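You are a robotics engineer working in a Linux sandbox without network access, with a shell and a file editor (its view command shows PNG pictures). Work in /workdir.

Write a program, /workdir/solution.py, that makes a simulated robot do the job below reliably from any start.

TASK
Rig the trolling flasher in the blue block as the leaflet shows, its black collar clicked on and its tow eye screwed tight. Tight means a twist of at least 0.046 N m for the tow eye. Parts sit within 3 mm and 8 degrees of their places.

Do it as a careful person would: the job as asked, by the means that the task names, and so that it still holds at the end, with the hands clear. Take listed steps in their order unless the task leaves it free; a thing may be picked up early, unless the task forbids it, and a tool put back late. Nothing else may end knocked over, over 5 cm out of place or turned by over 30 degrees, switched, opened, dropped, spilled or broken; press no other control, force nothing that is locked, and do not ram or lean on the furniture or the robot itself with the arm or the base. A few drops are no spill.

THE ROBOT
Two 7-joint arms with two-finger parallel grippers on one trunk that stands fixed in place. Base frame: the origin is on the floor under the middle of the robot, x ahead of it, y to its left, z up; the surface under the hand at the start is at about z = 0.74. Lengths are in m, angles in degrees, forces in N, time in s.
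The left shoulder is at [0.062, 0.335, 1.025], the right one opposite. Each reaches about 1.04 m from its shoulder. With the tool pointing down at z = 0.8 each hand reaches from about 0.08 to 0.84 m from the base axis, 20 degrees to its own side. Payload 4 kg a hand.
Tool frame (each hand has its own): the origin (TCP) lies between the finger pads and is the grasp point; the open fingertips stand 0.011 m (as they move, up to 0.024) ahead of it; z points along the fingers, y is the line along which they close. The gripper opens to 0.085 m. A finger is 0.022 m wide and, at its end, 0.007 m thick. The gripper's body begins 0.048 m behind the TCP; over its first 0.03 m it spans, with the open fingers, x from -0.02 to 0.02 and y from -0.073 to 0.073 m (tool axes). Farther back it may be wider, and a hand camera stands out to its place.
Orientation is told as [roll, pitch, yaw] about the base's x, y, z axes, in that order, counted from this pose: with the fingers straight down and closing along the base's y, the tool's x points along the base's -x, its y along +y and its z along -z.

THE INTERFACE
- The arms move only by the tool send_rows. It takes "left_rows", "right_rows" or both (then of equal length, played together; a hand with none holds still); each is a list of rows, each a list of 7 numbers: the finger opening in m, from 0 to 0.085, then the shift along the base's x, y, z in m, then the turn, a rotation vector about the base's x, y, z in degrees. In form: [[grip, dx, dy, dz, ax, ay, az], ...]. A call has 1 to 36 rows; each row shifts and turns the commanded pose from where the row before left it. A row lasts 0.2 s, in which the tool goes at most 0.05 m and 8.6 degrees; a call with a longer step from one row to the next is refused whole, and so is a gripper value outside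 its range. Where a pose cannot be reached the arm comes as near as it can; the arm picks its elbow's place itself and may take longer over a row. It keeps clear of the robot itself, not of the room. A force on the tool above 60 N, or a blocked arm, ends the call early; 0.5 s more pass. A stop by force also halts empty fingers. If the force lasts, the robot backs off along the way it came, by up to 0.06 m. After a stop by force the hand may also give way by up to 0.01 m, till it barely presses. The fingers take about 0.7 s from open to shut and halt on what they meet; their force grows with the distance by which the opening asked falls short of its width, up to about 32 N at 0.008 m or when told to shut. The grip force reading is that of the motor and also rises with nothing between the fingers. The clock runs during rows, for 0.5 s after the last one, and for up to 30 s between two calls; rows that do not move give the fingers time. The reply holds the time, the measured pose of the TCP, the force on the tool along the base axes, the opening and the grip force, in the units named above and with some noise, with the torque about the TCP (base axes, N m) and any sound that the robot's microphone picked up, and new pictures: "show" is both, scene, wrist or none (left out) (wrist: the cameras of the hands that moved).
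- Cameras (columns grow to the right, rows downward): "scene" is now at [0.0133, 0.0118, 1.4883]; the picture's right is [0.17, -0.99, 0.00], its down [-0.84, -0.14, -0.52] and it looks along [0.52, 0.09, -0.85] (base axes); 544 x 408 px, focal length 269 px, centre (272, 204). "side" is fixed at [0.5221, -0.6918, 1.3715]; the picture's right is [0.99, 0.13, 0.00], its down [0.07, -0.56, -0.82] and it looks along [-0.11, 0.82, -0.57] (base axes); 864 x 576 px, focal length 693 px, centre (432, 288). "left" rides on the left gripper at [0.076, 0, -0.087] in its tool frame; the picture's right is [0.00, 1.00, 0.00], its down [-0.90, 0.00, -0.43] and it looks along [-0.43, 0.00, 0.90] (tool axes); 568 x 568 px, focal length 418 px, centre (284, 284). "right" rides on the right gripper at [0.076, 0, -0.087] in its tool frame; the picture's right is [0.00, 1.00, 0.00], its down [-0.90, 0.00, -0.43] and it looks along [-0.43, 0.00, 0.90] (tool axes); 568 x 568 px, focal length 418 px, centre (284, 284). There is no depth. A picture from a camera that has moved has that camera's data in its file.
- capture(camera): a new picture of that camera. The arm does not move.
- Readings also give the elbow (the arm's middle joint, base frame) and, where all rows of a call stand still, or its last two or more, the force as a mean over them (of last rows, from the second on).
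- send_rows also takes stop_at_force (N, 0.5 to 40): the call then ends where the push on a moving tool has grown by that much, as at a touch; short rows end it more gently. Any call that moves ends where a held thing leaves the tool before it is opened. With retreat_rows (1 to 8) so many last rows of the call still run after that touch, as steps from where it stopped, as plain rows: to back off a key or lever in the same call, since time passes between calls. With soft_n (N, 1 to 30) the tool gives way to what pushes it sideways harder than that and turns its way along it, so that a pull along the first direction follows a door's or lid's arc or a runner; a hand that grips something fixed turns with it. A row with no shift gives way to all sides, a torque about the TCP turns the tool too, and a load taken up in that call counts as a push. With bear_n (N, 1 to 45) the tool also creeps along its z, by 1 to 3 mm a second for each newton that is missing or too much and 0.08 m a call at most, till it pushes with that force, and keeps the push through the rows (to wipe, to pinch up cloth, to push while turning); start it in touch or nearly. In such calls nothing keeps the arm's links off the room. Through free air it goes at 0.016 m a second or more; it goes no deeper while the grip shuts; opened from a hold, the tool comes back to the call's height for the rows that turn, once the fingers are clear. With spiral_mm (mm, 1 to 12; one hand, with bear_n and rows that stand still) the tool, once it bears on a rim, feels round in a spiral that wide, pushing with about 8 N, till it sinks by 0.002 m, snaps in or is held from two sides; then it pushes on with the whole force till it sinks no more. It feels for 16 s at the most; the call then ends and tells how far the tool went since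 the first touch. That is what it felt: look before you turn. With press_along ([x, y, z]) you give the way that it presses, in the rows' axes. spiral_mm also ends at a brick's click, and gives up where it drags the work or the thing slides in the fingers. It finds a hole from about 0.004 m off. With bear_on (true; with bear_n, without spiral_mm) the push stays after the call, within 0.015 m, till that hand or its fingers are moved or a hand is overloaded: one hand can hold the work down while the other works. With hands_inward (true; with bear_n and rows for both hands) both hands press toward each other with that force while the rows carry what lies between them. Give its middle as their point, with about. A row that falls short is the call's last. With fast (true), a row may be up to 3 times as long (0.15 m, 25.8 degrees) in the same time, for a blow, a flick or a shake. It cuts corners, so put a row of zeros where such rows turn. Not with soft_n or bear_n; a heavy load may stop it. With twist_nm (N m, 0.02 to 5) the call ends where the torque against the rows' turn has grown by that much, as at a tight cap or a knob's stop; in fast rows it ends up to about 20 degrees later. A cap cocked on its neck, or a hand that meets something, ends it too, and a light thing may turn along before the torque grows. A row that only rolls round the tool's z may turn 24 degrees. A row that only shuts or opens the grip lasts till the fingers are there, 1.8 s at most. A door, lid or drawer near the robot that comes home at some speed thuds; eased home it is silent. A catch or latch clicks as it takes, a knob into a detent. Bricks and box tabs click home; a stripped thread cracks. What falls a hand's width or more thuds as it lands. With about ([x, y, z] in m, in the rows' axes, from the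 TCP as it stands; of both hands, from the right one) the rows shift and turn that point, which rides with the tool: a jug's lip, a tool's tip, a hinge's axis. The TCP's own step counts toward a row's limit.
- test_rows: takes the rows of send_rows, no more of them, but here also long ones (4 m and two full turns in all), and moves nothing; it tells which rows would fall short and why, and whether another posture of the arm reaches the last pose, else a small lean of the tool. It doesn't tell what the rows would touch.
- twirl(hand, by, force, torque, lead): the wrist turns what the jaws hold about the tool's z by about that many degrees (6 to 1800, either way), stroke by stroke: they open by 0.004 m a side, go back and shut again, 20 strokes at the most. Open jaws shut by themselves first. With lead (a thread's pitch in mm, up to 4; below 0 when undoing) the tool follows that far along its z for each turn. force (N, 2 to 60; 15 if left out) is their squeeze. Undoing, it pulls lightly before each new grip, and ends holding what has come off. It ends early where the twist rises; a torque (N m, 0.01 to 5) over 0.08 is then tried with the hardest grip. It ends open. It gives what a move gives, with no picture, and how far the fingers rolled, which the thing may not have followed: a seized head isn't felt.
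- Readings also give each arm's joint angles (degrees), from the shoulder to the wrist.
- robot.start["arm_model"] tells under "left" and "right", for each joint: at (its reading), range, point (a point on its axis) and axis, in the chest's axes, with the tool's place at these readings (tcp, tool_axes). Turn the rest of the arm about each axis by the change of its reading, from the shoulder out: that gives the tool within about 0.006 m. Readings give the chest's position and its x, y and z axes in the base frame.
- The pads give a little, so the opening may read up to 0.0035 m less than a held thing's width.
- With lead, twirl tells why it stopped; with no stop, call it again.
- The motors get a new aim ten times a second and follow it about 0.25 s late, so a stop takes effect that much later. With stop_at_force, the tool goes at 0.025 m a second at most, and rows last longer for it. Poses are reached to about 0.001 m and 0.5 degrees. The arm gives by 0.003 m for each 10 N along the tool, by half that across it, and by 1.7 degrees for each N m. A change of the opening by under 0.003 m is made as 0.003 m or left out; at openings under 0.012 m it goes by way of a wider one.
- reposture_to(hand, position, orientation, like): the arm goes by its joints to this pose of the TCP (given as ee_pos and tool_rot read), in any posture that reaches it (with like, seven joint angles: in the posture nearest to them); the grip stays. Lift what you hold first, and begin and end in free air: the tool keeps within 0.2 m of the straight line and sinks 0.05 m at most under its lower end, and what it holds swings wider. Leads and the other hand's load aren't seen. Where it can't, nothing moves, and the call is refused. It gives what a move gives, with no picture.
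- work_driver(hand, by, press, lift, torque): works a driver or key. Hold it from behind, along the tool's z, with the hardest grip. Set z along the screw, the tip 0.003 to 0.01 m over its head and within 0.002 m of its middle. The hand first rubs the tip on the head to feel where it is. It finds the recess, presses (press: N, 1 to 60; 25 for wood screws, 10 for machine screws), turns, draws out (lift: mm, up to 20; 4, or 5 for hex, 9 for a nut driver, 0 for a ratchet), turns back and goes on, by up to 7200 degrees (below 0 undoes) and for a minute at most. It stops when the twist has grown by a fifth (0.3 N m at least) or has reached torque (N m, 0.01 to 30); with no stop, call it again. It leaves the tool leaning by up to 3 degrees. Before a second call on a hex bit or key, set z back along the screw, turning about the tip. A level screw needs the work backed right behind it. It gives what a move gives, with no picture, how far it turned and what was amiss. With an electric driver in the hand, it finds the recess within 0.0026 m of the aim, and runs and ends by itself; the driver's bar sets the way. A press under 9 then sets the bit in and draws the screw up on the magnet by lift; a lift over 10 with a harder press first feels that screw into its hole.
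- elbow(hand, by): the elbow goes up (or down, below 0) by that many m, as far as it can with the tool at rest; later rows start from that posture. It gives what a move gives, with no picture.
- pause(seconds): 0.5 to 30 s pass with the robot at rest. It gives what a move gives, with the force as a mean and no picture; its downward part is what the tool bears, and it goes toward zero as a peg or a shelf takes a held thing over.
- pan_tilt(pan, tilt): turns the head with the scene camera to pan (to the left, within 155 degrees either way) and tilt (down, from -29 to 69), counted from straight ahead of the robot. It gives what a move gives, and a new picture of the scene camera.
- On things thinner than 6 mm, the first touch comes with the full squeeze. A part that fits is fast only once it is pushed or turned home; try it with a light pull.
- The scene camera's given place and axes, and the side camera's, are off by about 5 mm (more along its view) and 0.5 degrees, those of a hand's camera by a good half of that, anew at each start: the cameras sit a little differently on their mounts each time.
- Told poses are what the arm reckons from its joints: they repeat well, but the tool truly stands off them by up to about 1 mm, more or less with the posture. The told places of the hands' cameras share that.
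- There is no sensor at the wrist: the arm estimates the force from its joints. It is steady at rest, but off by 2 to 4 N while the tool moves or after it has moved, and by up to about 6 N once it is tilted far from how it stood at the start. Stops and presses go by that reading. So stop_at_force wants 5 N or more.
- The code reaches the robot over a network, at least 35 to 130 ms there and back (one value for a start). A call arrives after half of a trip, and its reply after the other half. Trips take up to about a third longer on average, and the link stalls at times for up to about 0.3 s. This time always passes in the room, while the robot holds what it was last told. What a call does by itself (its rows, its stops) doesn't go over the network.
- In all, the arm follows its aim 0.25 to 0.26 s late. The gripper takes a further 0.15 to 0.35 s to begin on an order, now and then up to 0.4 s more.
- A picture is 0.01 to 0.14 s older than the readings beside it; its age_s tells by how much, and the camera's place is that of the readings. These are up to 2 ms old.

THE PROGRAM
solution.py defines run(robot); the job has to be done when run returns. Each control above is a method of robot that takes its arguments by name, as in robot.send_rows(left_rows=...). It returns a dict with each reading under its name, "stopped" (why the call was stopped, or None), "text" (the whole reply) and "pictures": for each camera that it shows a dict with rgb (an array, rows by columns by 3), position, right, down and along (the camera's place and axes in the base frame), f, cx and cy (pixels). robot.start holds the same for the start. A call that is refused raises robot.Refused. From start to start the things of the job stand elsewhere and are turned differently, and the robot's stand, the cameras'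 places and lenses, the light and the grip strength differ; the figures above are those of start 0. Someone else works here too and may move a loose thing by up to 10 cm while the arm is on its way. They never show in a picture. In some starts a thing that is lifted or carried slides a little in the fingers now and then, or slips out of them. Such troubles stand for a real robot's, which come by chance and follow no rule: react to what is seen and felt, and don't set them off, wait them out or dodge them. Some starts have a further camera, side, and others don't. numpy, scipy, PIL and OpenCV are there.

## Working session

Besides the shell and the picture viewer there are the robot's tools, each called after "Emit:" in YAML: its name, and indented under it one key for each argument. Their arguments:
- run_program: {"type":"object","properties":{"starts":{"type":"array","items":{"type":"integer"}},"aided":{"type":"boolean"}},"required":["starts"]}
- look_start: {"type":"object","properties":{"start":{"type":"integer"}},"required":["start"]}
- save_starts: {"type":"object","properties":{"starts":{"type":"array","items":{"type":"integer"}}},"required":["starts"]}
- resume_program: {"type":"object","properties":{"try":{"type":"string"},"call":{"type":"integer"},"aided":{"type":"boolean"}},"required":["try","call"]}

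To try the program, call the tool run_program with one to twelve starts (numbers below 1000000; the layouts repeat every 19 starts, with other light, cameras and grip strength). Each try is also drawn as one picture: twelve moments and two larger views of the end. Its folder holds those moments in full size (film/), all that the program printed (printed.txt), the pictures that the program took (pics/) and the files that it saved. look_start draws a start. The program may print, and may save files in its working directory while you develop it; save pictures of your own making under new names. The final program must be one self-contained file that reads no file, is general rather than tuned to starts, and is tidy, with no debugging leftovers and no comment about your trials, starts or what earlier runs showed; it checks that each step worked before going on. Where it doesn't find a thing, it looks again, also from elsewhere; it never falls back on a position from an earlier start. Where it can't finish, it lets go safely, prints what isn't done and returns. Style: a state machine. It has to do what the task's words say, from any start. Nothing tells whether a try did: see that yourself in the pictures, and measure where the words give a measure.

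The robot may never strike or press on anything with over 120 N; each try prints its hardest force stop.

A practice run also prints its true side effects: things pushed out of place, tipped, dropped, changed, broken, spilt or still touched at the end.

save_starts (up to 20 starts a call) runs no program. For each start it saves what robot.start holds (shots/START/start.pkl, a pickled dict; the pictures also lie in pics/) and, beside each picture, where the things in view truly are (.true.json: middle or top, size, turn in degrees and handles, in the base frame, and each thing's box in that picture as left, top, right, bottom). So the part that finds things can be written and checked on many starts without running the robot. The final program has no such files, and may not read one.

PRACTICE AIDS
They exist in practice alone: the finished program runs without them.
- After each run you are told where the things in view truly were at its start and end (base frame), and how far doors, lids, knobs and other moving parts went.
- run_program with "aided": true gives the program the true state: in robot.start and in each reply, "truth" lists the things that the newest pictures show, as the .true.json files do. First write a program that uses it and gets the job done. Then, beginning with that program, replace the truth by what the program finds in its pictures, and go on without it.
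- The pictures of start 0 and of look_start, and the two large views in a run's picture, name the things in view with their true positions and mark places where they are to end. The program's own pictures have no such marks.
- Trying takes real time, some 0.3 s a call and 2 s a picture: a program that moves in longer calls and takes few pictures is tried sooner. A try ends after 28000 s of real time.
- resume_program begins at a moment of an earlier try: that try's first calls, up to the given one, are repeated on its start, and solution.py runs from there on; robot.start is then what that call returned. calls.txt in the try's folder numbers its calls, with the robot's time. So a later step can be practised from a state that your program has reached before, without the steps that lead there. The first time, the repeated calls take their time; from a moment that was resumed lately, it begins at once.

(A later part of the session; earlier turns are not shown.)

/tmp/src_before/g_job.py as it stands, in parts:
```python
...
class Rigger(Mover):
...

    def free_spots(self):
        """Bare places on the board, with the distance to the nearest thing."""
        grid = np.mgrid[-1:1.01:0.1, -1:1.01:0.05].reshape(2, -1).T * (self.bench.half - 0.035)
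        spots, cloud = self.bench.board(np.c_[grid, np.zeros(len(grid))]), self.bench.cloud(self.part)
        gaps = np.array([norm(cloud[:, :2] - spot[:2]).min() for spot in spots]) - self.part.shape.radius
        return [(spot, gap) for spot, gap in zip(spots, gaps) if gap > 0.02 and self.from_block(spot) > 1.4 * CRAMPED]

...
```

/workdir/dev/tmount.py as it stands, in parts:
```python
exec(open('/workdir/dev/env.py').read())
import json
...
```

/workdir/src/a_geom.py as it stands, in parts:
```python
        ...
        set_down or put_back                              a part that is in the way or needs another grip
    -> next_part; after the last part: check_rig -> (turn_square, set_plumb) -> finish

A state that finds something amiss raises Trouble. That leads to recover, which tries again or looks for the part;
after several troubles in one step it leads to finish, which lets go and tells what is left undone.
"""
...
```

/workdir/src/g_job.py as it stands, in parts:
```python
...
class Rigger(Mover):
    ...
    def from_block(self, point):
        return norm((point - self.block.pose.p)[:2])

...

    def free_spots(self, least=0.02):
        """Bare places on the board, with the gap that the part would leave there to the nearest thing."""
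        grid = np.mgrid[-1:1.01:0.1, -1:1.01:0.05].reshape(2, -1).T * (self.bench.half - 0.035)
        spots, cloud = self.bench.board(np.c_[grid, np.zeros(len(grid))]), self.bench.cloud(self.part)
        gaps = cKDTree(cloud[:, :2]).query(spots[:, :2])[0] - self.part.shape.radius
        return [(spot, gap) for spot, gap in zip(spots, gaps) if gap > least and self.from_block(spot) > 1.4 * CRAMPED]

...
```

```bash
cd /workdir && python3 - <<'E'
import sys
sys.path.insert(0,'/workdir/dev'); from sub import sub
sub('g_job.py','def free_spots(self, least=0.02):','def free_spots(self):')
sub('g_job.py','if gap > least and self.from_block(spot)','if gap > 0.02 and self.from_block(spot)')
sub('a_geom.py','''    -> next_part; after the last part: check_rig -> (turn_square, set_plumb) -> finish

A state''','''    -> next_part; after the last part: check_rig -> (turn_square, set_plumb) -> finish

Where approach finds no grasp, as for a leaf that lies flat, slide_part moves the part till there is one.
A state''')
E
sed -n 600,830p src/g_job.py
```

```text
            log(arm, "twisted %d: %.1f" % (angle, depth / MM))
        if depth > TAB_DEPTH - 0.003:
            arm.press(15, -UP)
            log(arm, "home %.1f" % ((mouth - arm.pose(arm.held.p)[2]) / MM))
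        return depth

    def measure_shaft(self, views):
        """Measures the shaft's lean from the sides of its bare upper stretch."""
        height, last = self.stack_height(), self.rig[-1]
        pieces = [Rod(max(height / MM + 1, 150), SHAFT.height / MM - 0.5)]
        if SHAFT.height - height < 0.04:
            pieces += last.shape.raised(height - last.shape.height)
        bare = Shape(*pieces)
        upright = Pose(self.shaft.pose.p, self.block.pose.R)
        pivot = UP * TAB_DEPTH / 2
        rough = best_move(bare, upright, views, np.c_[np.zeros((2, 3)), LEVEL * np.radians(2.6)], pivot)
        pose, share = fit(bare, rough, views, 0.0001, [1.5, 1.5, 0.01], reaches=(2, 2), pivot=pivot)
        note("shaft", Thing(Kind("rod", bare, "", 0, 223, 0), pose), upright, share, views)
        if share < 0.45:
            raise Trouble("the shaft's tip is not to be seen")
        self.shaft.pose = Pose(upright.p, pose.R)

    def stack_height(self, count=None):
        """How far up the shaft the parts on it reach, or the first of them."""
        return 25 * MM + sum(thing.kind.rise for thing in self.rig[1:count])

    def on_axis(self, thing):
        """Where a rigged thing sits if the shaft stands plumb."""
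        height = self.stack_height(self.rig.index(thing)) - thing.kind.sink
        return Pose(self.shaft.pose.p + UP * height, spin(thing.pose.yaw))

    def on_shaft(self, height, az):
        """The tool pose that has the held part's foot at a height on the shaft, with the camera side toward az."""
        held, shaft = self.arm.held, self.shaft.pose
        axis = -UP if self.part.shape is EYE else held.axis
        R = hand(az, upright_tilt(axis))
        return pinching(shaft(UP * height), swing(R @ axis, shaft.axis) @ R, held.p)

    def lower_on_shaft(self, height, **options):
        """Lowers the held part along the shaft toward a height, and tells how far above that it has stopped."""
        shaft, arm = self.shaft.pose, self.arm
        foot = self.lower(shaft.local(arm.pose(arm.held.p))[2] - height, -shaft.axis, **options)
        log(arm, "lowered to %.1f: %.1f short" % (height / MM, (shaft.local(foot)[2] - height) / MM))
        return shaft.local(foot)[2] - height

    # ------------------------------------------------------------ parts that go on the shaft

    def looks_at_tip(self, az):
        """Two poses from which the camera sees the shaft's tip beside the held part."""
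        over = self.on_shaft(SHAFT.height + 0.014, az)
        back = -np.sign(hand_angles(over.R)[1] - 5) * heading(az)
        reach = max(0.045, norm(self.part.shape.corners[:, :2]).max() + 0.02)
        if back @ heading(az) > 0:
            reach = 0.015
        return [over.shifted(reach * back + way * heading(az + 90)) for way in (0.045, -0.045)]

    def can_thread(self):
        """Whether the hand clears the shaft and the parts on it, as the part now sits in the fingers."""
        tilt = upright_tilt(self.arm.held.axis)
        return 44 < tilt < 70 or -42 < tilt < -26

    def sides(self, seat):
        """From where the hand can come to the shaft, the best first; after a trouble, rather from another side."""
        arm = self.arm
        cloud, boxes = self.bench.cloud(self.part, *self.rig), hand_boxes(spread_for(arm.width))
        square, options = self.block.pose.yaw - (self.on_shaft(seat, 0) @ arm.held).yaw, []
        for angle in range(0, 360, 10):
            az = square + angle
            low, looks = self.on_shaft(seat, az), self.looks_at_tip(az)
            away = low.shifted(self.way_out(low) + UP * 0.02)
            gap = min(self.bench.room(pose, boxes, cloud) for pose in (low, away))
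            if gap > 3 * MM:
                cost = self.effort(arm, low) + max(self.strain(arm, pose) for pose in looks)
                cost += max(0, 0.02 - gap) / 0.003
                cost += {STAR: 12, CARRIER: 4}.get(self.part.shape, 0) * (angle % 90 > 0)
                cost += 5 * (self.troubles > 0 and self.side is not None and abs(wrap(az - self.side)) < 25)
                poses = looks[0].shifted(UP * 0.02), *looks, self.on_shaft(SHAFT.height, az), low, away
                options.append((cost, az, poses))
        for _, az, poses in sorted(options, key=lambda option: option[0]):
            if self.reaches(arm, *poses):
                yield az, poses[1:]

    def way_out(self, pose):
        """The level step that takes open fingers off the shaft."""
        return -0.06 * unit(pose.axis * [1, 1, 0])

    def thread(self):
        """Puts the held part over the shaft's tip."""
        arm = self.arm
        top, seat, self.felt = SHAFT.height, self.seat_height(), False
        for self.side, poses in itertools.islice(self.sides(seat), 8 * self.can_thread()):
            if self.go(arm, poses[0], poses[1:]):
                break
        else:
            return self.lay_aside()
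        views = [arm.look(), arm.look(poses[1])]
        self.measure_shaft(views)
        self.check_hold(views)
        if not self.can_thread():
            return self.lay_aside()
        arm.move(self.on_shaft(top + 0.014, self.side), step=0.02)
        arm.settle(self.on_shaft(top + 0.004, self.side), arm.held.p)
        log(arm, "settled", self.on_shaft(top + 0.004, self.side))
        arm.heard = ""
        entry = min(0.014, top - seat - 0.002)
        if self.lower_on_shaft(top - entry, force=8) > max(entry - 0.005, 0.002):
            raise Trouble("the %s does not go over the shaft" % self.part.kind.name)
        return self.seat

    def seat(self):
        """Lowers the part onto the one below and lets go. If it slips, it slides there by itself."""
        arm, part = self.arm, self.part
        try:
            self.descend(self.seat_height())
            if part.shape is COLLAR:
                self.push_till_click()
        except Trouble:
            if arm.load:
                raise
        self.let_go(Pose(self.shaft.pose(UP * self.seat_height()), (arm.pose @ arm.held).R))
        return self.press_collar if part.shape is COLLAR and not self.clicked else self.draw_back

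    def seat_height(self):
        return self.stack_height() - self.part.kind.sink

    def descend(self, seat):
        """The star and the collar have to find the bush's boss on their way down, the hood the tips of the leaves.

        The other parts slide the last bit by themselves if the fingers meet the rig first.
        """
        arm, shape = self.arm, self.part.shape
        wide_bore, near = shape in (STAR, COLLAR), {COLLAR: 0.0045, STAR: 0.006, HOOD: 0.003}.get(shape, 0.02)
        if SHAFT.height - seat > 0.035:
            self.lower_on_shaft(seat + 0.018, step=0.005, force=10)
        for offset in np.r_[np.zeros((1, 3)), circle(4) * 1.2 * MM]:
            if wide_bore:
                arm.settle(self.on_shaft(seat + 0.013, self.side).shifted(offset), arm.held.p)
            else:
                arm.slide(offset)
            above = self.lower_on_shaft(seat - 0.005, step=0.0012, force=6) - 0.005
            if above < near:
                self.felt = -0.003 < above < 0.0045
                return
            arm.slide(UP * 0.008 - offset * (not wide_bore), step=0.004)
        raise Trouble("the %s does not go down to its place" % self.part.kind.name)

    def push_till_click(self):
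        arm = self.arm
        for force in (18, 30, 45):
            arm.heard = ""
            try:
                arm.press(force, -self.shaft.pose.axis, rest=8)
            finally:
                self.clicked = "snap" in arm.heard or "click" in arm.heard
            log(arm, "pushed %d" % force)
            if self.clicked:
                return

    def press_collar(self):
        """Presses the collar down with the fingertips, one on each side of the bush's boss, till it clicks."""
        arm, gap = self.arm, 0.017
        corner = np.array([-PAD_HALF, 0, fingertip(gap)])
        arm.slide(UP * 0.018, step=0.008)
        arm.grip = gap
        for back in (1.0, 3.0, -1.0):
            spot = self.part.pose(UP * COLLAR.height) - back * MM * heading(self.side)
            pose = pinching(spot, hand(self.side, THREAD_TILT), corner)
            arm.move(pose.shifted(UP * 0.02), step=0.01)
            arm.settle(pose.shifted(UP * 0.012), corner, rise=6 * MM)
            arm.slide(-UP * 0.015, step=0.0012, stop_at_force=8)
            log(arm, "touch", pose)
            self.push_till_click()
            arm.slide(UP * 0.012, step=0.005)
            if self.clicked:
                break
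        return self.draw_back

    def draw_back(self):
        """Takes the fingers off the shaft and looks whether the part is in its place."""
        arm, part = self.arm, self.part
        lifted = arm.aim.shifted(UP * 0.015)
        arm.move(lifted, step=0.008)
        arm.grip = max(arm.grip, 0.04)
        view = arm.look(lifted.shifted(self.way_out(lifted) + UP * 0.01), step=0.02)
        seen = presence(part, view, self.bench.board)
        note("rigged", part, None, seen, [view])
        return self.count_in() if seen > PLAIN or self.felt else self.check_shaft

    def check_shaft(self):
        """Looks whether a part that has slipped over the shaft has come down to its place."""
        arm, part = self.arm, self.part
        part.pose = Pose(self.shaft.pose(UP * self.seat_height()), self.block.pose.R)
        pose = Pose(part.pose.p + UP * 0.035 - 0.06 * heading(self.side), hand(self.side, THREAD_TILT))
        arm.set_grip(0.06, rest=3)
        self.travel(arm, pose)
        view = arm.look()
        angles = range(0, 90, 8) if part.shape in (STAR, CARRIER) else (0,)
        turns = [Thing(part.kind, part.pose @ Pose(R=spin(angle))) for angle in angles]
        rated = [(presence(each, view, self.bench.board), each.pose) for each in turns]
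        seen, part.pose = max(rated, key=lambda each: each[0])
        note("checked", part, None, seen, [view])
        if seen < PLAIN:
            self.bench.forget(part)
            return self.survey
        return self.press_collar if part.shape is COLLAR and not self.clicked else self.count_in()

    # ------------------------------------------------------------ the leaves

    def leaf_seat(self, slot, turned=0.0):
        return self.rigged(CARRIER)[0].pose @ Pose(R=spin(90 * slot + turned)) @ Pose(LEAF_SEAT)

    def place_rotor(self, pose):
        self.rigged(CARRIER)[0].pose = pose
        for leaf in self.rigged(LEAF):
            leaf.pose = self.leaf_seat(leaf.slot)

    def measure_spinner(self, thing, views):
        """The pose of the star or the carrier, which turn freely on the shaft."""
        shape, prior, fits = thing.shape, self.on_axis(thing), []
        for angle in range(-45, 45, 5):
            rough = best_move(shape, prior @ Pose(R=spin(angle)), views, shifts(*LEVEL * 0.005))
            fits.append(fit(shape, rough, views, [0.002, 0.002, 0.0012], [0.5, 0.5, 5], (4, 3, 2, 2)))
        note("rotor", Thing(thing.kind, max(fits, key=lambda each: each[1])[0]), thing.pose, max(each[1] for each in fits), views)
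        return max(fits, key=lambda each: each[1])[0]

    def askew(self, thing):
        return wrap(thing.pose.yaw - self.block.pose.yaw, 90)

    def over_slot(self, slot, turned=0.0):
        """The tool poses in which the held leaf is brought to a slot, the last with the leaf in its seat."""
        seat = self.leaf_seat(slot, turned)
```

```bash
cd /workdir && python3 dev/strip.py && cp solution.py dev/bak/final_041.py && cp -r src dev/bak/src_041 && grep -nE "\b(note|log|checkpoint|say|open)\(" solution.py
```

```text
unused in edges 571 {'eye'}
unused in edges 593 {'eye'}
undefined set()
2963 lines; 0 over 120; 35 dropped
1063:    r, g, b = np.moveaxis(np.log(np.asarray(rgb, np.float32) + 6), -1, 0)
1371:        red = np.concatenate([np.log(sample(view.rgb, view.project(points))[..., 0] + 6.0) for view in views], axis=1)
```

Emit:
run_program:
  starts: [136,137,138,139,140,141,142,143,144,145,146,147]

```text
start 136: the program ran to its end; ended at 1672 s after 608 calls; force stops 0; side effects: none; picture: runs/041_start136/film.png
truly, at the start (base frame, m): keel weight middle [0.368, 0.255, 0.766], turned -40.0 degrees; green rig bead middle [0.46, 0.118, 0.763], turned 136.0 degrees; star bush middle [0.382, 0.058, 0.767], turned 158.0 degrees; disc star middle [0.54, 0.2, 0.779], turned -90.0 degrees; red rig bead middle [0.351, 0.22, 0.763], turned 151.0 degrees; leaf carrier middle [0.315, -0.085, 0.769], turned -12.0 degrees; core tube middle [0.575, -0.215, 0.783], turned -90.0 degrees; rotor leaf middle [0.561, -0.275, 0.804], turned 0.0 degrees; rotor leaf middle [0.561, -0.32, 0.804], turned 0.0 degrees; rotor leaf middle [0.561, -0.365, 0.804], turned 0.0 degrees; rotor leaf middle [0.561, -0.41, 0.804], turned 0.0 degrees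; leaf hood middle [0.354, -0.441, 0.767], turned 40.0 degrees; red rig bead middle [0.459, -0.227, 0.763], turned 17.0 degrees; nose cone middle [0.39, -0.31, 0.766], turned -90.0 degrees; green rig bead middle [0.646, -0.203, 0.745], turned 43.0 degrees; flasher shaft middle [0.45, -0.076, 0.772], turned 0.0 degrees
truly, at the end (base frame, m): keel weight middle [0.524, -0.09, 0.795], turned -46.0 degrees; green rig bead middle [0.524, -0.09, 0.969], turned 139.0 degrees; star bush middle [0.524, -0.09, 0.822], turned 134.0 degrees; disc star middle [0.524, -0.09, 0.821], turned -1.0 degrees; red rig bead middle [0.524, -0.09, 0.944], turned 133.0 degrees; leaf carrier middle [0.524, -0.09, 0.857], turned 91.0 degrees; core tube middle [0.524, -0.09, 0.9], turned -107.0 degrees; rotor leaf middle [0.503, -0.092, 0.884], turned -179.0 degrees; rotor leaf middle [0.524, -0.113, 0.884], turned -89.0 degrees; rotor leaf middle [0.547, -0.089, 0.884], turned 1.0 degrees; rotor leaf middle [0.523, -0.068, 0.884], turned 91.0 degrees; leaf hood middle [0.524, -0.09, 0.929], turned 46.0 degrees; red rig bead middle [0.524, -0.09, 0.835], turned 29.0 degrees; nose cone middle [0.524, -0.09, 0.956], turned -101.0 degrees; green rig bead middle [0.524, -0.09, 0.808], turned -46.0 degrees; flasher shaft middle [0.524, -0.09, 0.873], turned 89.0 degrees
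Step 14: the leaf hood is not where it was.
The flasher is rigged.

start 137: the program ran to its end; ended at 1549 s after 555 calls; force stops 0; side effects: none; picture: runs/041_start137/film.png
truly, at the start (base frame, m): keel weight middle [0.264, 0.26, 0.766], turned 13.0 degrees; green rig bead middle [0.304, 0.158, 0.763], turned -151.0 degrees; star bush middle [0.244, 0.011, 0.767], turned 142.0 degrees; disc star middle [0.44, 0.2, 0.779], turned -90.0 degrees; red rig bead middle [0.228, -0.149, 0.745], turned -116.0 degrees; leaf carrier middle [0.471, 0.019, 0.775], turned -159.0 degrees; core tube middle [0.475, -0.215, 0.783], turned -90.0 degrees; rotor leaf middle [0.461, -0.275, 0.804], turned 0.0 degrees; rotor leaf middle [0.461, -0.32, 0.804], turned 0.0 degrees; rotor leaf middle [0.461, -0.365, 0.804], turned 0.0 degrees; rotor leaf middle [0.461, -0.41, 0.804], turned 0.0 degrees; leaf hood middle [0.349, -0.392, 0.767], turned 46.0 degrees; red rig bead middle [0.265, -0.106, 0.763], turned -90.0 degrees; nose cone middle [0.29, -0.31, 0.766], turned -90.0 degrees; green rig bead middle [0.508, -0.158, 0.763], turned 57.0 degrees; flasher shaft middle [0.35, -0.076, 0.772], turned 0.0 degrees
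truly, at the end (base frame, m): keel weight middle [0.426, -0.09, 0.795], turned 13.0 degrees; green rig bead middle [0.426, -0.09, 0.969], turned -107.0 degrees; star bush middle [0.426, -0.09, 0.822], turned 110.0 degrees; disc star middle [0.426, -0.09, 0.821], turned -91.0 degrees; red rig bead middle [0.426, -0.09, 0.944], turned -76.0 degrees; leaf carrier middle [0.426, -0.09, 0.857], turned -180.0 degrees; core tube middle [0.426, -0.09, 0.9], turned -171.0 degrees; rotor leaf middle [0.403, -0.091, 0.884], turned -180.0 degrees; rotor leaf middle [0.426, -0.112, 0.884], turned -90.0 degrees; rotor leaf middle [0.425, -0.068, 0.884], turned 91.0 degrees; rotor leaf middle [0.447, -0.09, 0.884], turned 1.0 degrees; leaf hood middle [0.426, -0.09, 0.929], turned 54.0 degrees; red rig bead middle [0.426, -0.09, 0.835], turned -70.0 degrees; nose cone middle [0.426, -0.09, 0.956], turned -81.0 degrees; green rig bead middle [0.426, -0.09, 0.808], turned 6.0 degrees; flasher shaft middle [0.426, -0.09, 0.873], turned 89.0 degrees
Step 7: the red bead is not between the fingers.
The flasher is rigged.

start 138: the program did not end by itself; ended at 46 s after 16 calls; force stops 0; side effects: none; picture: runs/041_start138/film.png
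truly, at the start (base frame, m): keel weight middle [0.357, 0.166, 0.766], turned 32.0 degrees; green rig bead middle [0.29, 0.337, 0.763], turned 68.0 degrees; star bush middle [0.396, 0.415, 0.767], turned -178.0 degrees; disc star middle [0.49, 0.35, 0.779], turned -90.0 degrees; red rig bead middle [0.289, -0.028, 0.763], turned -124.0 degrees; leaf carrier middle [0.553, 0.188, 0.775], turned -16.0 degrees; core tube middle [0.525, -0.065, 0.783], turned -90.0 degrees; rotor leaf middle [0.511, -0.125, 0.804], turned 0.0 degrees; rotor leaf middle [0.511, -0.17, 0.804], turned 0.0 degrees; rotor leaf middle [0.511, -0.215, 0.804], turned 0.0 degrees; rotor leaf middle [0.511, -0.26, 0.804], turned 0.0 degrees; leaf hood middle [0.311, -0.226, 0.767], turned -122.0 degrees; red rig bead middle [0.472, -0.175, 0.763], turned 83.0 degrees; nose cone middle [0.34, -0.16, 0.766], turned -90.0 degrees; green rig bead middle [0.542, -0.023, 0.763], turned 5.0 degrees; flasher shaft middle [0.4, 0.074, 0.772], turned 0.0 degrees
truly, at the end (base frame, m): keel weight middle [0.357, 0.166, 0.766], turned 32.0 degrees; green rig bead middle [0.29, 0.337, 0.763], turned 68.0 degrees; star bush middle [0.396, 0.415, 0.767], turned -178.0 degrees; disc star middle [0.49, 0.35, 0.779], turned -90.0 degrees; red rig bead middle [0.289, -0.028, 0.763], turned -124.0 degrees; leaf carrier middle [0.553, 0.188, 0.775], turned -16.0 degrees; core tube middle [0.525, -0.065, 0.783], turned -90.0 degrees; rotor leaf middle [0.511, -0.125, 0.804], turned 0.0 degrees; rotor leaf middle [0.511, -0.17, 0.804], turned 0.0 degrees; rotor leaf middle [0.511, -0.215, 0.804], turned 0.0 degrees; rotor leaf middle [0.511, -0.26, 0.804], turned 0.0 degrees; leaf hood middle [0.311, -0.226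, 0.767], turned -122.0 degrees; red rig bead middle [0.472, -0.175, 0.763], turned 83.0 degrees; nose cone middle [0.34, -0.16, 0.766], turned -90.0 degrees; green rig bead middle [0.542, -0.023, 0.763], turned 5.0 degrees; flasher shaft middle [0.4, 0.074, 0.772], turned 0.0 degrees

start 139: the program ran to its end; ended at 1643 s after 573 calls; force stops 0; side effects: none; picture: runs/041_start139/film.png
truly, at the start (base frame, m): keel weight middle [0.447, 0.09, 0.766], turned 5.0 degrees; green rig bead middle [0.305, 0.14, 0.763], turned -51.0 degrees; star bush middle [0.352, 0.157, 0.767], turned 86.0 degrees; disc star middle [0.49, 0.25, 0.779], turned -90.0 degrees; red rig bead middle [0.289, 0.004, 0.763], turned -118.0 degrees; leaf carrier middle [0.546, 0.124, 0.775], turned -80.0 degrees; core tube middle [0.525, -0.165, 0.783], turned -90.0 degrees; rotor leaf middle [0.511, -0.225, 0.804], turned 0.0 degrees; rotor leaf middle [0.511, -0.27, 0.804], turned 0.0 degrees; rotor leaf middle [0.511, -0.315, 0.804], turned 0.0 degrees; rotor leaf middle [0.511, -0.36, 0.804], turned 0.0 degrees; leaf hood middle [0.275, -0.277, 0.763], turned 1.0 degrees; red rig bead middle [0.437, -0.136, 0.763], turned -171.0 degrees; nose cone middle [0.34, -0.26, 0.766], turned -90.0 degrees; green rig bead middle [0.495, 0.032, 0.763], turned -90.0 degrees; flasher shaft middle [0.4, -0.026, 0.772], turned 0.0 degrees
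truly, at the end (base frame, m): keel weight middle [0.475, -0.04, 0.795], turned 64.0 degrees; green rig bead middle [0.474, -0.04, 0.969], turned -82.0 degrees; star bush middle [0.475, -0.04, 0.822], turned 119.0 degrees; disc star middle [0.475, -0.04, 0.821], turned -91.0 degrees; red rig bead middle [0.474, -0.04, 0.944], turned -77.0 degrees; leaf carrier middle [0.475, -0.04, 0.857], turned -91.0 degrees; core tube middle [0.475, -0.04, 0.9], turned -73.0 degrees; rotor leaf middle [0.452, -0.041, 0.884], turned 179.0 degrees; rotor leaf middle [0.474, -0.063, 0.884], turned -91.0 degrees; rotor leaf middle [0.475, -0.019, 0.884], turned 89.0 degrees; rotor leaf middle [0.496, -0.041, 0.884], turned -1.0 degrees; leaf hood middle [0.474, -0.04, 0.929], turned 29.0 degrees; red rig bead middle [0.475, -0.04, 0.835], turned 98.0 degrees; nose cone middle [0.474, -0.04, 0.956], turned -80.0 degrees; green rig bead middle [0.475, -0.04, 0.808], turned -57.0 degrees; flasher shaft middle [0.474, -0.04, 0.873], turned 90.0 degrees
Step 10: the leaf slipped from the fingers.
The flasher is rigged.

start 140: the program ran to its end; ended at 1556 s after 544 calls; force stops 0; side effects: none; picture: runs/041_start140/film.png
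truly, at the start (base frame, m): keel weight middle [0.311, 0.343, 0.766], turned 65.0 degrees; green rig bead middle [0.238, -0.089, 0.763], turned -26.0 degrees; star bush middle [0.21, 0.188, 0.75], turned 142.0 degrees; disc star middle [0.44, 0.3, 0.779], turned -90.0 degrees; red rig bead middle [0.343, 0.35, 0.763], turned -161.0 degrees; leaf carrier middle [0.493, 0.162, 0.775], turned -56.0 degrees; core tube middle [0.475, -0.115, 0.783], turned -90.0 degrees; rotor leaf middle [0.461, -0.175, 0.804], turned 0.0 degrees; rotor leaf middle [0.461, -0.22, 0.804], turned 0.0 degrees; rotor leaf middle [0.461, -0.265, 0.804], turned 0.0 degrees; rotor leaf middle [0.461, -0.31, 0.804], turned 0.0 degrees; leaf hood middle [0.275, -0.271, 0.767], turned 15.0 degrees; red rig bead middle [0.489, -0.048, 0.763], turned -167.0 degrees; nose cone middle [0.29, -0.21, 0.766], turned -90.0 degrees; green rig bead middle [0.399, -0.078, 0.763], turned 81.0 degrees; flasher shaft middle [0.35, 0.024, 0.772], turned 0.0 degrees
truly, at the end (base frame, m): keel weight middle [0.425, 0.01, 0.795], turned 137.0 degrees; green rig bead middle [0.424, 0.01, 0.969], turned 14.0 degrees; star bush middle [0.424, 0.01, 0.822], turned -178.0 degrees; disc star middle [0.424, 0.01, 0.821], turned -88.0 degrees; red rig bead middle [0.424, 0.01, 0.944], turned -119.0 degrees; leaf carrier middle [0.425, 0.01, 0.857], turned -88.0 degrees; core tube middle [0.424, 0.01, 0.9], turned -178.0 degrees; rotor leaf middle [0.402, 0.01, 0.884], turned -178.0 degrees; rotor leaf middle [0.426, -0.011, 0.884], turned -88.0 degrees; rotor leaf middle [0.423, 0.033, 0.884], turned 92.0 degrees; rotor leaf middle [0.446, 0.011, 0.884], turned 2.0 degrees; leaf hood middle [0.424, 0.01,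 0.929], turned 24.0 degrees; red rig bead middle [0.424, 0.01, 0.835], turned -128.0 degrees; nose cone middle [0.424, 0.01, 0.956], turned -79.0 degrees; green rig bead middle [0.425, 0.01, 0.808], turned -46.0 degrees; flasher shaft middle [0.424, 0.01, 0.873], turned -89.0 degrees
The flasher is rigged.

start 141: the program ran to its end; ended at 1570 s after 537 calls; force stops 0; side effects: none; picture: runs/041_start141/film.png
truly, at the start (base frame, m): keel weight middle [0.356, 0.228, 0.766], turned 151.0 degrees; green rig bead middle [0.495, 0.001, 0.763], turned 25.0 degrees; star bush middle [0.283, 0.054, 0.767], turned 145.0 degrees; disc star middle [0.44, 0.2, 0.779], turned -90.0 degrees; red rig bead middle [0.257, -0.14, 0.763], turned 46.0 degrees; leaf carrier middle [0.455, 0.065, 0.775], turned -90.0 degrees; core tube middle [0.475, -0.215, 0.783], turned -90.0 degrees; rotor leaf middle [0.461, -0.275, 0.804], turned 0.0 degrees; rotor leaf middle [0.461, -0.32, 0.804], turned 0.0 degrees; rotor leaf middle [0.461, -0.365, 0.804], turned 0.0 degrees; rotor leaf middle [0.461, -0.41, 0.804], turned 0.0 degrees; leaf hood middle [0.287, -0.434, 0.767], turned -166.0 degrees; red rig bead middle [0.41, -0.356, 0.763], turned -23.0 degrees; nose cone middle [0.29, -0.31, 0.766], turned -90.0 degrees; green rig bead middle [0.531, -0.224, 0.763], turned 67.0 degrees; flasher shaft middle [0.35, -0.076, 0.772], turned 0.0 degrees
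truly, at the end (base frame, m): keel weight middle [0.426, -0.09, 0.795], turned -169.0 degrees; green rig bead middle [0.426, -0.09, 0.808], turned 31.0 degrees; star bush middle [0.426, -0.09, 0.822], turned -177.0 degrees; disc star middle [0.426, -0.09, 0.821], turned -92.0 degrees; red rig bead middle [0.426, -0.09, 0.835], turned 70.0 degrees; leaf carrier middle [0.426, -0.09, 0.857], turned -92.0 degrees; core tube middle [0.426, -0.09, 0.9], turned -169.0 degrees; rotor leaf middle [0.403, -0.09, 0.884], turned 178.0 degrees; rotor leaf middle [0.424, -0.113, 0.884], turned -92.0 degrees; rotor leaf middle [0.427, -0.069, 0.884], turned 88.0 degrees; rotor leaf middle [0.447, -0.091, 0.884], turned -2.0 degrees; leaf hood middle [0.426, -0.09, 0.929], turned 55.0 degrees; red rig bead middle [0.426, -0.09, 0.944], turned -2.0 degrees; nose cone middle [0.426, -0.09, 0.956], turned -79.0 degrees; green rig bead middle [0.426, -0.09, 0.969], turned 93.0 degrees; flasher shaft middle [0.426, -0.09, 0.873], turned 89.0 degrees
Step 2: the keel weight slipped from the fingers.
The flasher is rigged.

start 142: the program ran to its end; ended at 1950 s after 784 calls; force stops 0; side effects: none; picture: runs/041_start142/film.png
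truly, at the start (base frame, m): keel weight middle [0.4, -0.181, 0.766], turned 133.0 degrees; green rig bead middle [0.443, 0.121, 0.763], turned 105.0 degrees; star bush middle [0.432, 0.325, 0.767], turned -100.0 degrees; disc star middle [0.59, 0.25, 0.779], turned -90.0 degrees; red rig bead middle [0.495, 0.156, 0.763], turned 49.0 degrees; leaf carrier middle [0.583, 0.13, 0.775], turned -109.0 degrees; core tube middle [0.625, -0.165, 0.783], turned -90.0 degrees; rotor leaf middle [0.611, -0.225, 0.804], turned 0.0 degrees; rotor leaf middle [0.611, -0.27, 0.804], turned 0.0 degrees; rotor leaf middle [0.611, -0.315, 0.804], turned 0.0 degrees; rotor leaf middle [0.611, -0.36, 0.804], turned 0.0 degrees; leaf hood middle [0.522, -0.332, 0.767], turned -133.0 degrees; red rig bead middle [0.697, -0.216, 0.745], turned -178.0 degrees; nose cone middle [0.44, -0.26, 0.765], turned -90.0 degrees; green rig bead middle [0.647, -0.318, 0.763], turned -73.0 degrees; flasher shaft middle [0.5, -0.026, 0.772], turned 0.0 degrees
truly, at the end (base frame, m): keel weight middle [0.575, -0.04, 0.795], turned 111.0 degrees; green rig bead middle [0.574, -0.04, 0.808], turned 88.0 degrees; star bush middle [0.574, -0.04, 0.822], turned -122.0 degrees; disc star middle [0.573, -0.04, 0.821], turned -89.0 degrees; red rig bead middle [0.573, -0.041, 0.835], turned 11.0 degrees; leaf carrier middle [0.573, -0.041, 0.857], turned -179.0 degrees; core tube middle [0.572, -0.04, 0.9], turned -92.0 degrees; rotor leaf middle [0.428, -0.447, 0.751], turned -4.0 degrees; rotor leaf middle [0.572, -0.063, 0.884], turned -89.0 degrees; rotor leaf middle [0.459, -0.462, 0.741], turned 2.0 degrees; rotor leaf middle [0.662, -0.207, 0.759], turned 81.0 degrees; leaf hood middle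 [0.529, -0.256, 0.767], turned -134.0 degrees; red rig bead middle [0.697, -0.216, 0.745], turned -178.0 degrees; nose cone middle [0.44, -0.26, 0.766], turned -90.0 degrees; green rig bead middle [0.647, -0.318, 0.763], turned -73.0 degrees; flasher shaft middle [0.573, -0.04, 0.873], turned 90.0 degrees
Step 10: the leaf slipped from the fingers.
Step 10: the leaf slipped from the fingers.
Step 11: the leaf slipped from the fingers.
Step 11: there is no way to take the leaf.
Step 11: the leaf does not come to lie as it should.
Step 11: the leaf is not between the fingers.
Step 11: the leaf is not between the fingers.
Step 11: the leaf is not between the fingers.
Step 11: there is no way to take the leaf.
Not done: leaf, leaf, leaf, leaf hood, red bead, nose cone, green bead, tow eye, setting the star and the rotor square, standing the shaft plumb.

start 143: the program ran to its end; ended at 1863 s after 646 calls; force stops 0; side effects: none; picture: runs/041_start143/film.png
truly, at the start (base frame, m): keel weight middle [0.38, 0.381, 0.766], turned -37.0 degrees; green rig bead middle [0.514, 0.17, 0.763], turned -171.0 degrees; star bush middle [0.552, 0.419, 0.767], turned 96.0 degrees; disc star middle [0.54, 0.35, 0.779], turned -90.0 degrees; red rig bead middle [0.42, 0.215, 0.763], turned -175.0 degrees; leaf carrier middle [0.598, 0.176, 0.775], turned -120.0 degrees; core tube middle [0.575, -0.065, 0.783], turned -90.0 degrees; rotor leaf middle [0.561, -0.125, 0.804], turned 0.0 degrees; rotor leaf middle [0.561, -0.17, 0.804], turned 0.0 degrees; rotor leaf middle [0.561, -0.215, 0.804], turned 0.0 degrees; rotor leaf middle [0.561, -0.26, 0.804], turned 0.0 degrees; leaf hood middle [0.481, -0.262, 0.767], turned 57.0 degrees; red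 rig bead middle [0.475, -0.142, 0.763], turned 171.0 degrees; nose cone middle [0.39, -0.16, 0.766], turned -90.0 degrees; green rig bead middle [0.371, 0.109, 0.763], turned 71.0 degrees; flasher shaft middle [0.45, 0.074, 0.772], turned 0.0 degrees
truly, at the end (base frame, m): keel weight middle [0.526, 0.06, 0.795], turned -144.0 degrees; green rig bead middle [0.526, 0.061, 0.808], turned -163.0 degrees; star bush middle [0.526, 0.061, 0.822], turned 62.0 degrees; disc star middle [0.526, 0.061, 0.821], turned -178.0 degrees; red rig bead middle [0.526, 0.06, 0.835], turned -162.0 degrees; leaf carrier middle [0.526, 0.06, 0.857], turned -91.0 degrees; core tube middle [0.526, 0.06, 0.9], turned -41.0 degrees; rotor leaf middle [0.527, 0.083, 0.884], turned 89.0 degrees; rotor leaf middle [0.505, 0.062, 0.884], turned 179.0 degrees; rotor leaf middle [0.527, 0.039, 0.884], turned -91.0 degrees; rotor leaf middle [0.549, 0.061, 0.884], turned -1.0 degrees; leaf hood middle [0.527, 0.06, 0.929], turned 55.0 degrees; red rig bead middle [0.527, 0.06, 0.944], turned 171.0 degrees; nose cone middle [0.527, 0.06, 0.956], turned -122.0 degrees; green rig bead middle [0.527, 0.06, 0.969], turned 57.0 degrees; flasher shaft middle [0.526, 0.06, 0.873], turned -90.0 degrees
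Step 2: the keel weight slipped from the fingers.
The flasher is rigged.

start 144: the program ran to its end; ended at 1649 s after 601 calls; force stops 0; side effects: none; picture: runs/041_start144/film.png
truly, at the start (base frame, m): keel weight middle [0.472, 0.139, 0.766], turned -98.0 degrees; green rig bead middle [0.435, 0.232, 0.763], turned -30.0 degrees; star bush middle [0.472, 0.072, 0.767], turned 102.0 degrees; disc star middle [0.54, 0.2, 0.779], turned -90.0 degrees; red rig bead middle [0.341, 0.012, 0.763], turned -132.0 degrees; leaf carrier middle [0.317, -0.078, 0.768], turned -48.0 degrees; core tube middle [0.575, -0.215, 0.783], turned -90.0 degrees; rotor leaf middle [0.561, -0.275, 0.804], turned 0.0 degrees; rotor leaf middle [0.561, -0.32, 0.804], turned 0.0 degrees; rotor leaf middle [0.561, -0.365, 0.804], turned 0.0 degrees; rotor leaf middle [0.561, -0.41, 0.804], turned 0.0 degrees; leaf hood middle [0.469, -0.372, 0.767], turned -37.0 degrees; red rig bead middle [0.539, -0.211, 0.763], turned 55.0 degrees; nose cone middle [0.39, -0.31, 0.766], turned -90.0 degrees; green rig bead middle [0.455, -0.291, 0.763], turned -14.0 degrees; flasher shaft middle [0.45, -0.076, 0.772], turned 0.0 degrees
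truly, at the end (base frame, m): keel weight middle [0.525, -0.09, 0.795], turned -114.0 degrees; green rig bead middle [0.524, -0.09, 0.969], turned -42.0 degrees; star bush middle [0.525, -0.09, 0.822], turned 69.0 degrees; disc star middle [0.525, -0.09, 0.821], turned -91.0 degrees; red rig bead middle [0.524, -0.09, 0.944], turned -179.0 degrees; leaf carrier middle [0.525, -0.09, 0.857], turned 2.0 degrees; core tube middle [0.525, -0.09, 0.9], turned -106.0 degrees; rotor leaf middle [0.502, -0.092, 0.884], turned -178.0 degrees; rotor leaf middle [0.524, -0.112, 0.884], turned -88.0 degrees; rotor leaf middle [0.546, -0.09, 0.884], turned 2.0 degrees; rotor leaf middle [0.523, -0.068, 0.884], turned 92.0 degrees; leaf hood middle [0.524, -0.09, 0.929], turned 20.0 degrees; red rig bead middle [0.525, -0.09, 0.835], turned 24.0 degrees; nose cone middle [0.524, -0.09, 0.956], turned -110.0 degrees; green rig bead middle [0.525, -0.09, 0.808], turned -24.0 degrees; flasher shaft middle [0.524, -0.09, 0.873], turned 90.0 degrees
Step 3: the green bead is not between the fingers.
Step 18: the tow eye is not between the fingers.
The flasher is rigged.

start 145: the program ran to its end; ended at 1790 s after 639 calls; force stops 0; side effects: none; picture: runs/041_start145/film.png
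truly, at the start (base frame, m): keel weight middle [0.566, 0.413, 0.766], turned 47.0 degrees; green rig bead middle [0.408, 0.301, 0.763], turned 24.0 degrees; star bush middle [0.306, 0.334, 0.767], turned -34.0 degrees; disc star middle [0.49, 0.35, 0.779], turned -90.0 degrees; red rig bead middle [0.511, 0.435, 0.763], turned -141.0 degrees; leaf carrier middle [0.331, 0.427, 0.775], turned 113.0 degrees; core tube middle [0.525, -0.065, 0.783], turned -90.0 degrees; rotor leaf middle [0.511, -0.125, 0.804], turned 0.0 degrees; rotor leaf middle [0.511, -0.17, 0.804], turned 0.0 degrees; rotor leaf middle [0.511, -0.215, 0.804], turned 0.0 degrees; rotor leaf middle [0.511, -0.26, 0.804], turned 0.0 degrees; leaf hood middle [0.424, -0.276, 0.767], turned 106.0 degrees; red rig bead middle [0.558, 0.057, 0.763], turned 2.0 degrees; nose cone middle [0.34, -0.16, 0.766], turned -90.0 degrees; green rig bead middle [0.407, -0.135, 0.763], turned -104.0 degrees; flasher shaft middle [0.4, 0.074, 0.772], turned 0.0 degrees
truly, at the end (base frame, m): keel weight middle [0.475, 0.061, 0.795], turned -4.0 degrees; star bush middle [0.475, 0.061, 0.822], turned -47.0 degrees; disc star middle [0.475, 0.061, 0.821], turned -92.0 degrees; red rig bead middle [0.476, 0.06, 0.944], turned -175.0 degrees; leaf carrier middle [0.476, 0.061, 0.857], turned 88.0 degrees; core tube middle [0.476, 0.06, 0.9], turned -71.0 degrees; rotor leaf middle [0.478, 0.083, 0.884], turned 88.0 degrees; rotor leaf middle [0.454, 0.061, 0.884], turned 178.0 degrees; rotor leaf middle [0.498, 0.06, 0.884], turned -2.0 degrees; rotor leaf middle [0.476, 0.039, 0.884], turned -92.0 degrees; leaf hood middle [0.476, 0.06, 0.929], turned 99.0 degrees; red rig bead middle [0.475, 0.061, 0.835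], turned 43.0 degrees; nose cone middle [0.476, 0.06, 0.956], turned -84.0 degrees; green rig bead middle [0.475, 0.061, 0.808], turned -122.0 degrees; flasher shaft middle [0.476, 0.06, 0.873], turned -90.0 degrees; star collar middle [0.475, 0.061, 0.826], turned 136.0 degrees
The flasher is rigged.

start 146: the program ran to its end; ended at 1578 s after 547 calls; force stops 0; side effects: none; picture: runs/041_start146/film.png
truly, at the start (base frame, m): keel weight middle [0.241, -0.06, 0.766], turned 90.0 degrees; green rig bead middle [0.354, 0.208, 0.763], turned -58.0 degrees; star bush middle [0.317, 0.305, 0.767], turned -23.0 degrees; disc star middle [0.44, 0.25, 0.779], turned -90.0 degrees; red rig bead middle [0.279, 0.257, 0.763], turned -71.0 degrees; leaf carrier middle [0.424, 0.107, 0.775], turned -170.0 degrees; core tube middle [0.475, -0.165, 0.783], turned -90.0 degrees; rotor leaf middle [0.461, -0.225, 0.804], turned 0.0 degrees; rotor leaf middle [0.461, -0.27, 0.804], turned 0.0 degrees; rotor leaf middle [0.461, -0.315, 0.804], turned 0.0 degrees; rotor leaf middle [0.461, -0.36, 0.804], turned 0.0 degrees; leaf hood middle [0.378, -0.38, 0.767], turned 101.0 degrees; red rig bead middle [0.522, -0.12, 0.763], turned -64.0 degrees; nose cone middle [0.29, -0.26, 0.765], turned -90.0 degrees; green rig bead middle [0.503, -0.076, 0.763], turned 164.0 degrees; flasher shaft middle [0.35, -0.026, 0.772], turned 0.0 degrees
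truly, at the end (base frame, m): keel weight middle [0.425, -0.04, 0.795], turned 40.0 degrees; green rig bead middle [0.424, -0.04, 0.969], turned -48.0 degrees; star bush middle [0.425, -0.04, 0.822], turned -25.0 degrees; disc star middle [0.425, -0.041, 0.821], turned -91.0 degrees; red rig bead middle [0.424, -0.04, 0.944], turned -80.0 degrees; leaf carrier middle [0.425, -0.04, 0.857], turned -91.0 degrees; core tube middle [0.424, -0.04, 0.9], turned -172.0 degrees; rotor leaf middle [0.402, -0.041, 0.884], turned 179.0 degrees; rotor leaf middle [0.423, -0.061, 0.884], turned -91.0 degrees; rotor leaf middle [0.446, -0.04, 0.884], turned -1.0 degrees; rotor leaf middle [0.424, -0.018, 0.884], turned 89.0 degrees; leaf hood middle [0.424, -0.04, 0.929], turned 109.0 degrees; red rig bead middle [0.425, -0.04, 0.835], turned -78.0 degrees; nose cone middle [0.424, -0.04, 0.956], turned -109.0 degrees; green rig bead middle [0.425, -0.04, 0.808], turned -177.0 degrees; flasher shaft middle [0.424, -0.04, 0.873], turned 89.0 degrees
The flasher is rigged.

start 147: the program ran to its end; ended at 1574 s after 570 calls; force stops 0; side effects: none; picture: runs/041_start147/film.png
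truly, at the start (base frame, m): keel weight middle [0.253, -0.231, 0.766], turned 121.0 degrees; green rig bead middle [0.383, -0.007, 0.763], turned 78.0 degrees; star bush middle [0.317, 0.333, 0.75], turned -68.0 degrees; disc star middle [0.44, 0.2, 0.779], turned -90.0 degrees; red rig bead middle [0.371, 0.218, 0.763], turned 6.0 degrees; leaf carrier middle [0.488, 0.071, 0.775], turned 38.0 degrees; core tube middle [0.475, -0.215, 0.783], turned -90.0 degrees; rotor leaf middle [0.461, -0.275, 0.804], turned 0.0 degrees; rotor leaf middle [0.461, -0.32, 0.804], turned 0.0 degrees; rotor leaf middle [0.461, -0.365, 0.804], turned 0.0 degrees; rotor leaf middle [0.461, -0.41, 0.804], turned 0.0 degrees; leaf hood middle [0.251, -0.392, 0.767], turned -112.0 degrees; red rig bead middle [0.499, -0.024, 0.763], turned 148.0 degrees; nose cone middle [0.29, -0.31, 0.765], turned -90.0 degrees; green rig bead middle [0.288, -0.031, 0.763], turned 137.0 degrees; flasher shaft middle [0.35, -0.076, 0.772], turned 0.0 degrees
truly, at the end (base frame, m): keel weight middle [0.425, -0.09, 0.795], turned 138.0 degrees; green rig bead middle [0.425, -0.09, 0.808], turned 84.0 degrees; star bush middle [0.425, -0.09, 0.822], turned -79.0 degrees; disc star middle [0.426, -0.09, 0.821], turned -90.0 degrees; red rig bead middle [0.426, -0.09, 0.944], turned 17.0 degrees; leaf carrier middle [0.426, -0.09, 0.857], turned 0.0 degrees; core tube middle [0.426, -0.09, 0.9], turned -180.0 degrees; rotor leaf middle [0.404, -0.091, 0.884], turned -180.0 degrees; rotor leaf middle [0.427, -0.112, 0.884], turned -90.0 degrees; rotor leaf middle [0.427, -0.068, 0.884], turned 90.0 degrees; rotor leaf middle [0.448, -0.091, 0.884], turned 0.0 degrees; leaf hood middle [0.426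, -0.09, 0.929], turned 107.0 degrees; red rig bead middle [0.426, -0.09, 0.835], turned 146.0 degrees; nose cone middle [0.426, -0.09, 0.956], turned -82.0 degrees; green rig bead middle [0.426, -0.09, 0.969], turned 165.0 degrees; flasher shaft middle [0.425, -0.09, 0.873], turned 88.0 degrees
The flasher is rigged.
```

```bash
cd /workdir; ls -la runs/041_start138 runs/041_start138/pics; cat runs/041_start138/printed.txt; cat runs/041_start138/calls.txt; free -m; dmesg 2>/dev/null | tail -5; cat /sys/fs/cgroup/memory.max /sys/fs/cgroup/memory.peak /sys/fs/cgroup/memory.events 2>/dev/null; df -h /workdir /tmp
```

```text
runs/041_start138:
total 1068
drwxr-xr-x   4 agent agent   4096 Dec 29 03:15 .
drwxr-xr-x 191 agent agent   4096 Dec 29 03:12 ..
-rw-r--r--   1 agent agent    328 Jan  1  1970 calls.txt
drwxr-xr-x   2 agent agent   4096 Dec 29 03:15 film
-rw-r--r--   1 agent agent 913447 Jan  1  1970 film.png
drwxr-xr-x   2 agent agent   4096 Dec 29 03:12 pics
-rw-r--r--   1 agent agent      0 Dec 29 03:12 printed.txt
-rw-r--r--   1 agent agent 152148 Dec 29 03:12 solution.py

runs/041_start138/pics:
total 5276
drwxr-xr-x 2 agent agent   4096 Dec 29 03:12 .
drwxr-xr-x 4 agent agent   4096 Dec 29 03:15 ..
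-rw-r--r-- 1 agent agent    196 Jan  1  1970 000_left.json
-rw-r--r-- 1 agent agent 505282 Jan  1  1970 000_left.png
-rw-r--r-- 1 agent agent    196 Jan  1  1970 000_right.json
-rw-r--r-- 1 agent agent 484177 Jan  1  1970 000_right.png
-rw-r--r-- 1 agent agent    197 Jan  1  1970 000_scene.json
-rw-r--r-- 1 agent agent 299004 Jan  1  1970 000_scene.png
-rw-r--r-- 1 agent agent    199 Jan  1  1970 000_side.json
-rw-r--r-- 1 agent agent 608597 Jan  1  1970 000_side.png
-rw-r--r-- 1 agent agent    202 Jan  1  1970 005_left.json
-rw-r--r-- 1 agent agent 496770 Jan  1  1970 005_left.png
-rw-r--r-- 1 agent agent    202 Jan  1  1970 008_left.json
-rw-r--r-- 1 agent agent 515631 Jan  1  1970 008_left.png
-rw-r--r-- 1 agent agent    198 Jan  1  1970 010_left.json
-rw-r--r-- 1 agent agent 498238 Jan  1  1970 010_left.png
-rw-r--r-- 1 agent agent    198 Jan  1  1970 015_right.json
-rw-r--r-- 1 agent agent 483303 Jan  1  1970 015_right.png
-rw-r--r-- 1 agent agent    202 Jan  1  1970 017_right.json
-rw-r--r-- 1 agent agent 478650 Jan  1  1970 017_right.png
-rw-r--r-- 1 agent agent    201 Jan  1  1970 020_right.json
-rw-r--r-- 1 agent agent 482123 Jan  1  1970 020_right.png
-rw-r--r-- 1 agent agent    202 Jan  1  1970 022_right.json
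-rw-r--r-- 1 agent agent 479301 Jan  1  1970 022_right.png
1 8.7 s reposture_to
2 15.4 s reposture_to
3 16.4 s send_rows
4 23.1 s reposture_to
5 24.1 s send_rows
6 28.0 s reposture_to
7 29.0 s send_rows
8 31.9 s reposture_to
9 37.1 s reposture_to
10 38.1 s send_rows
11 39.7 s send_rows
12 40.7 s send_rows
13 42.2 s send_rows
14 43.2 s send_rows
15 45.2 s send_rows
16 46.3 s send_rows
               total        used        free      shared  buff/cache   available
Mem:            3984         435        3457          13         371        3549
Swap:              0           0           0
Filesystem      Size  Used Avail Use% Mounted on
/dev/vda        252G   17G   65G  21% /
/dev/vda        252G   17G   65G  21% /
```

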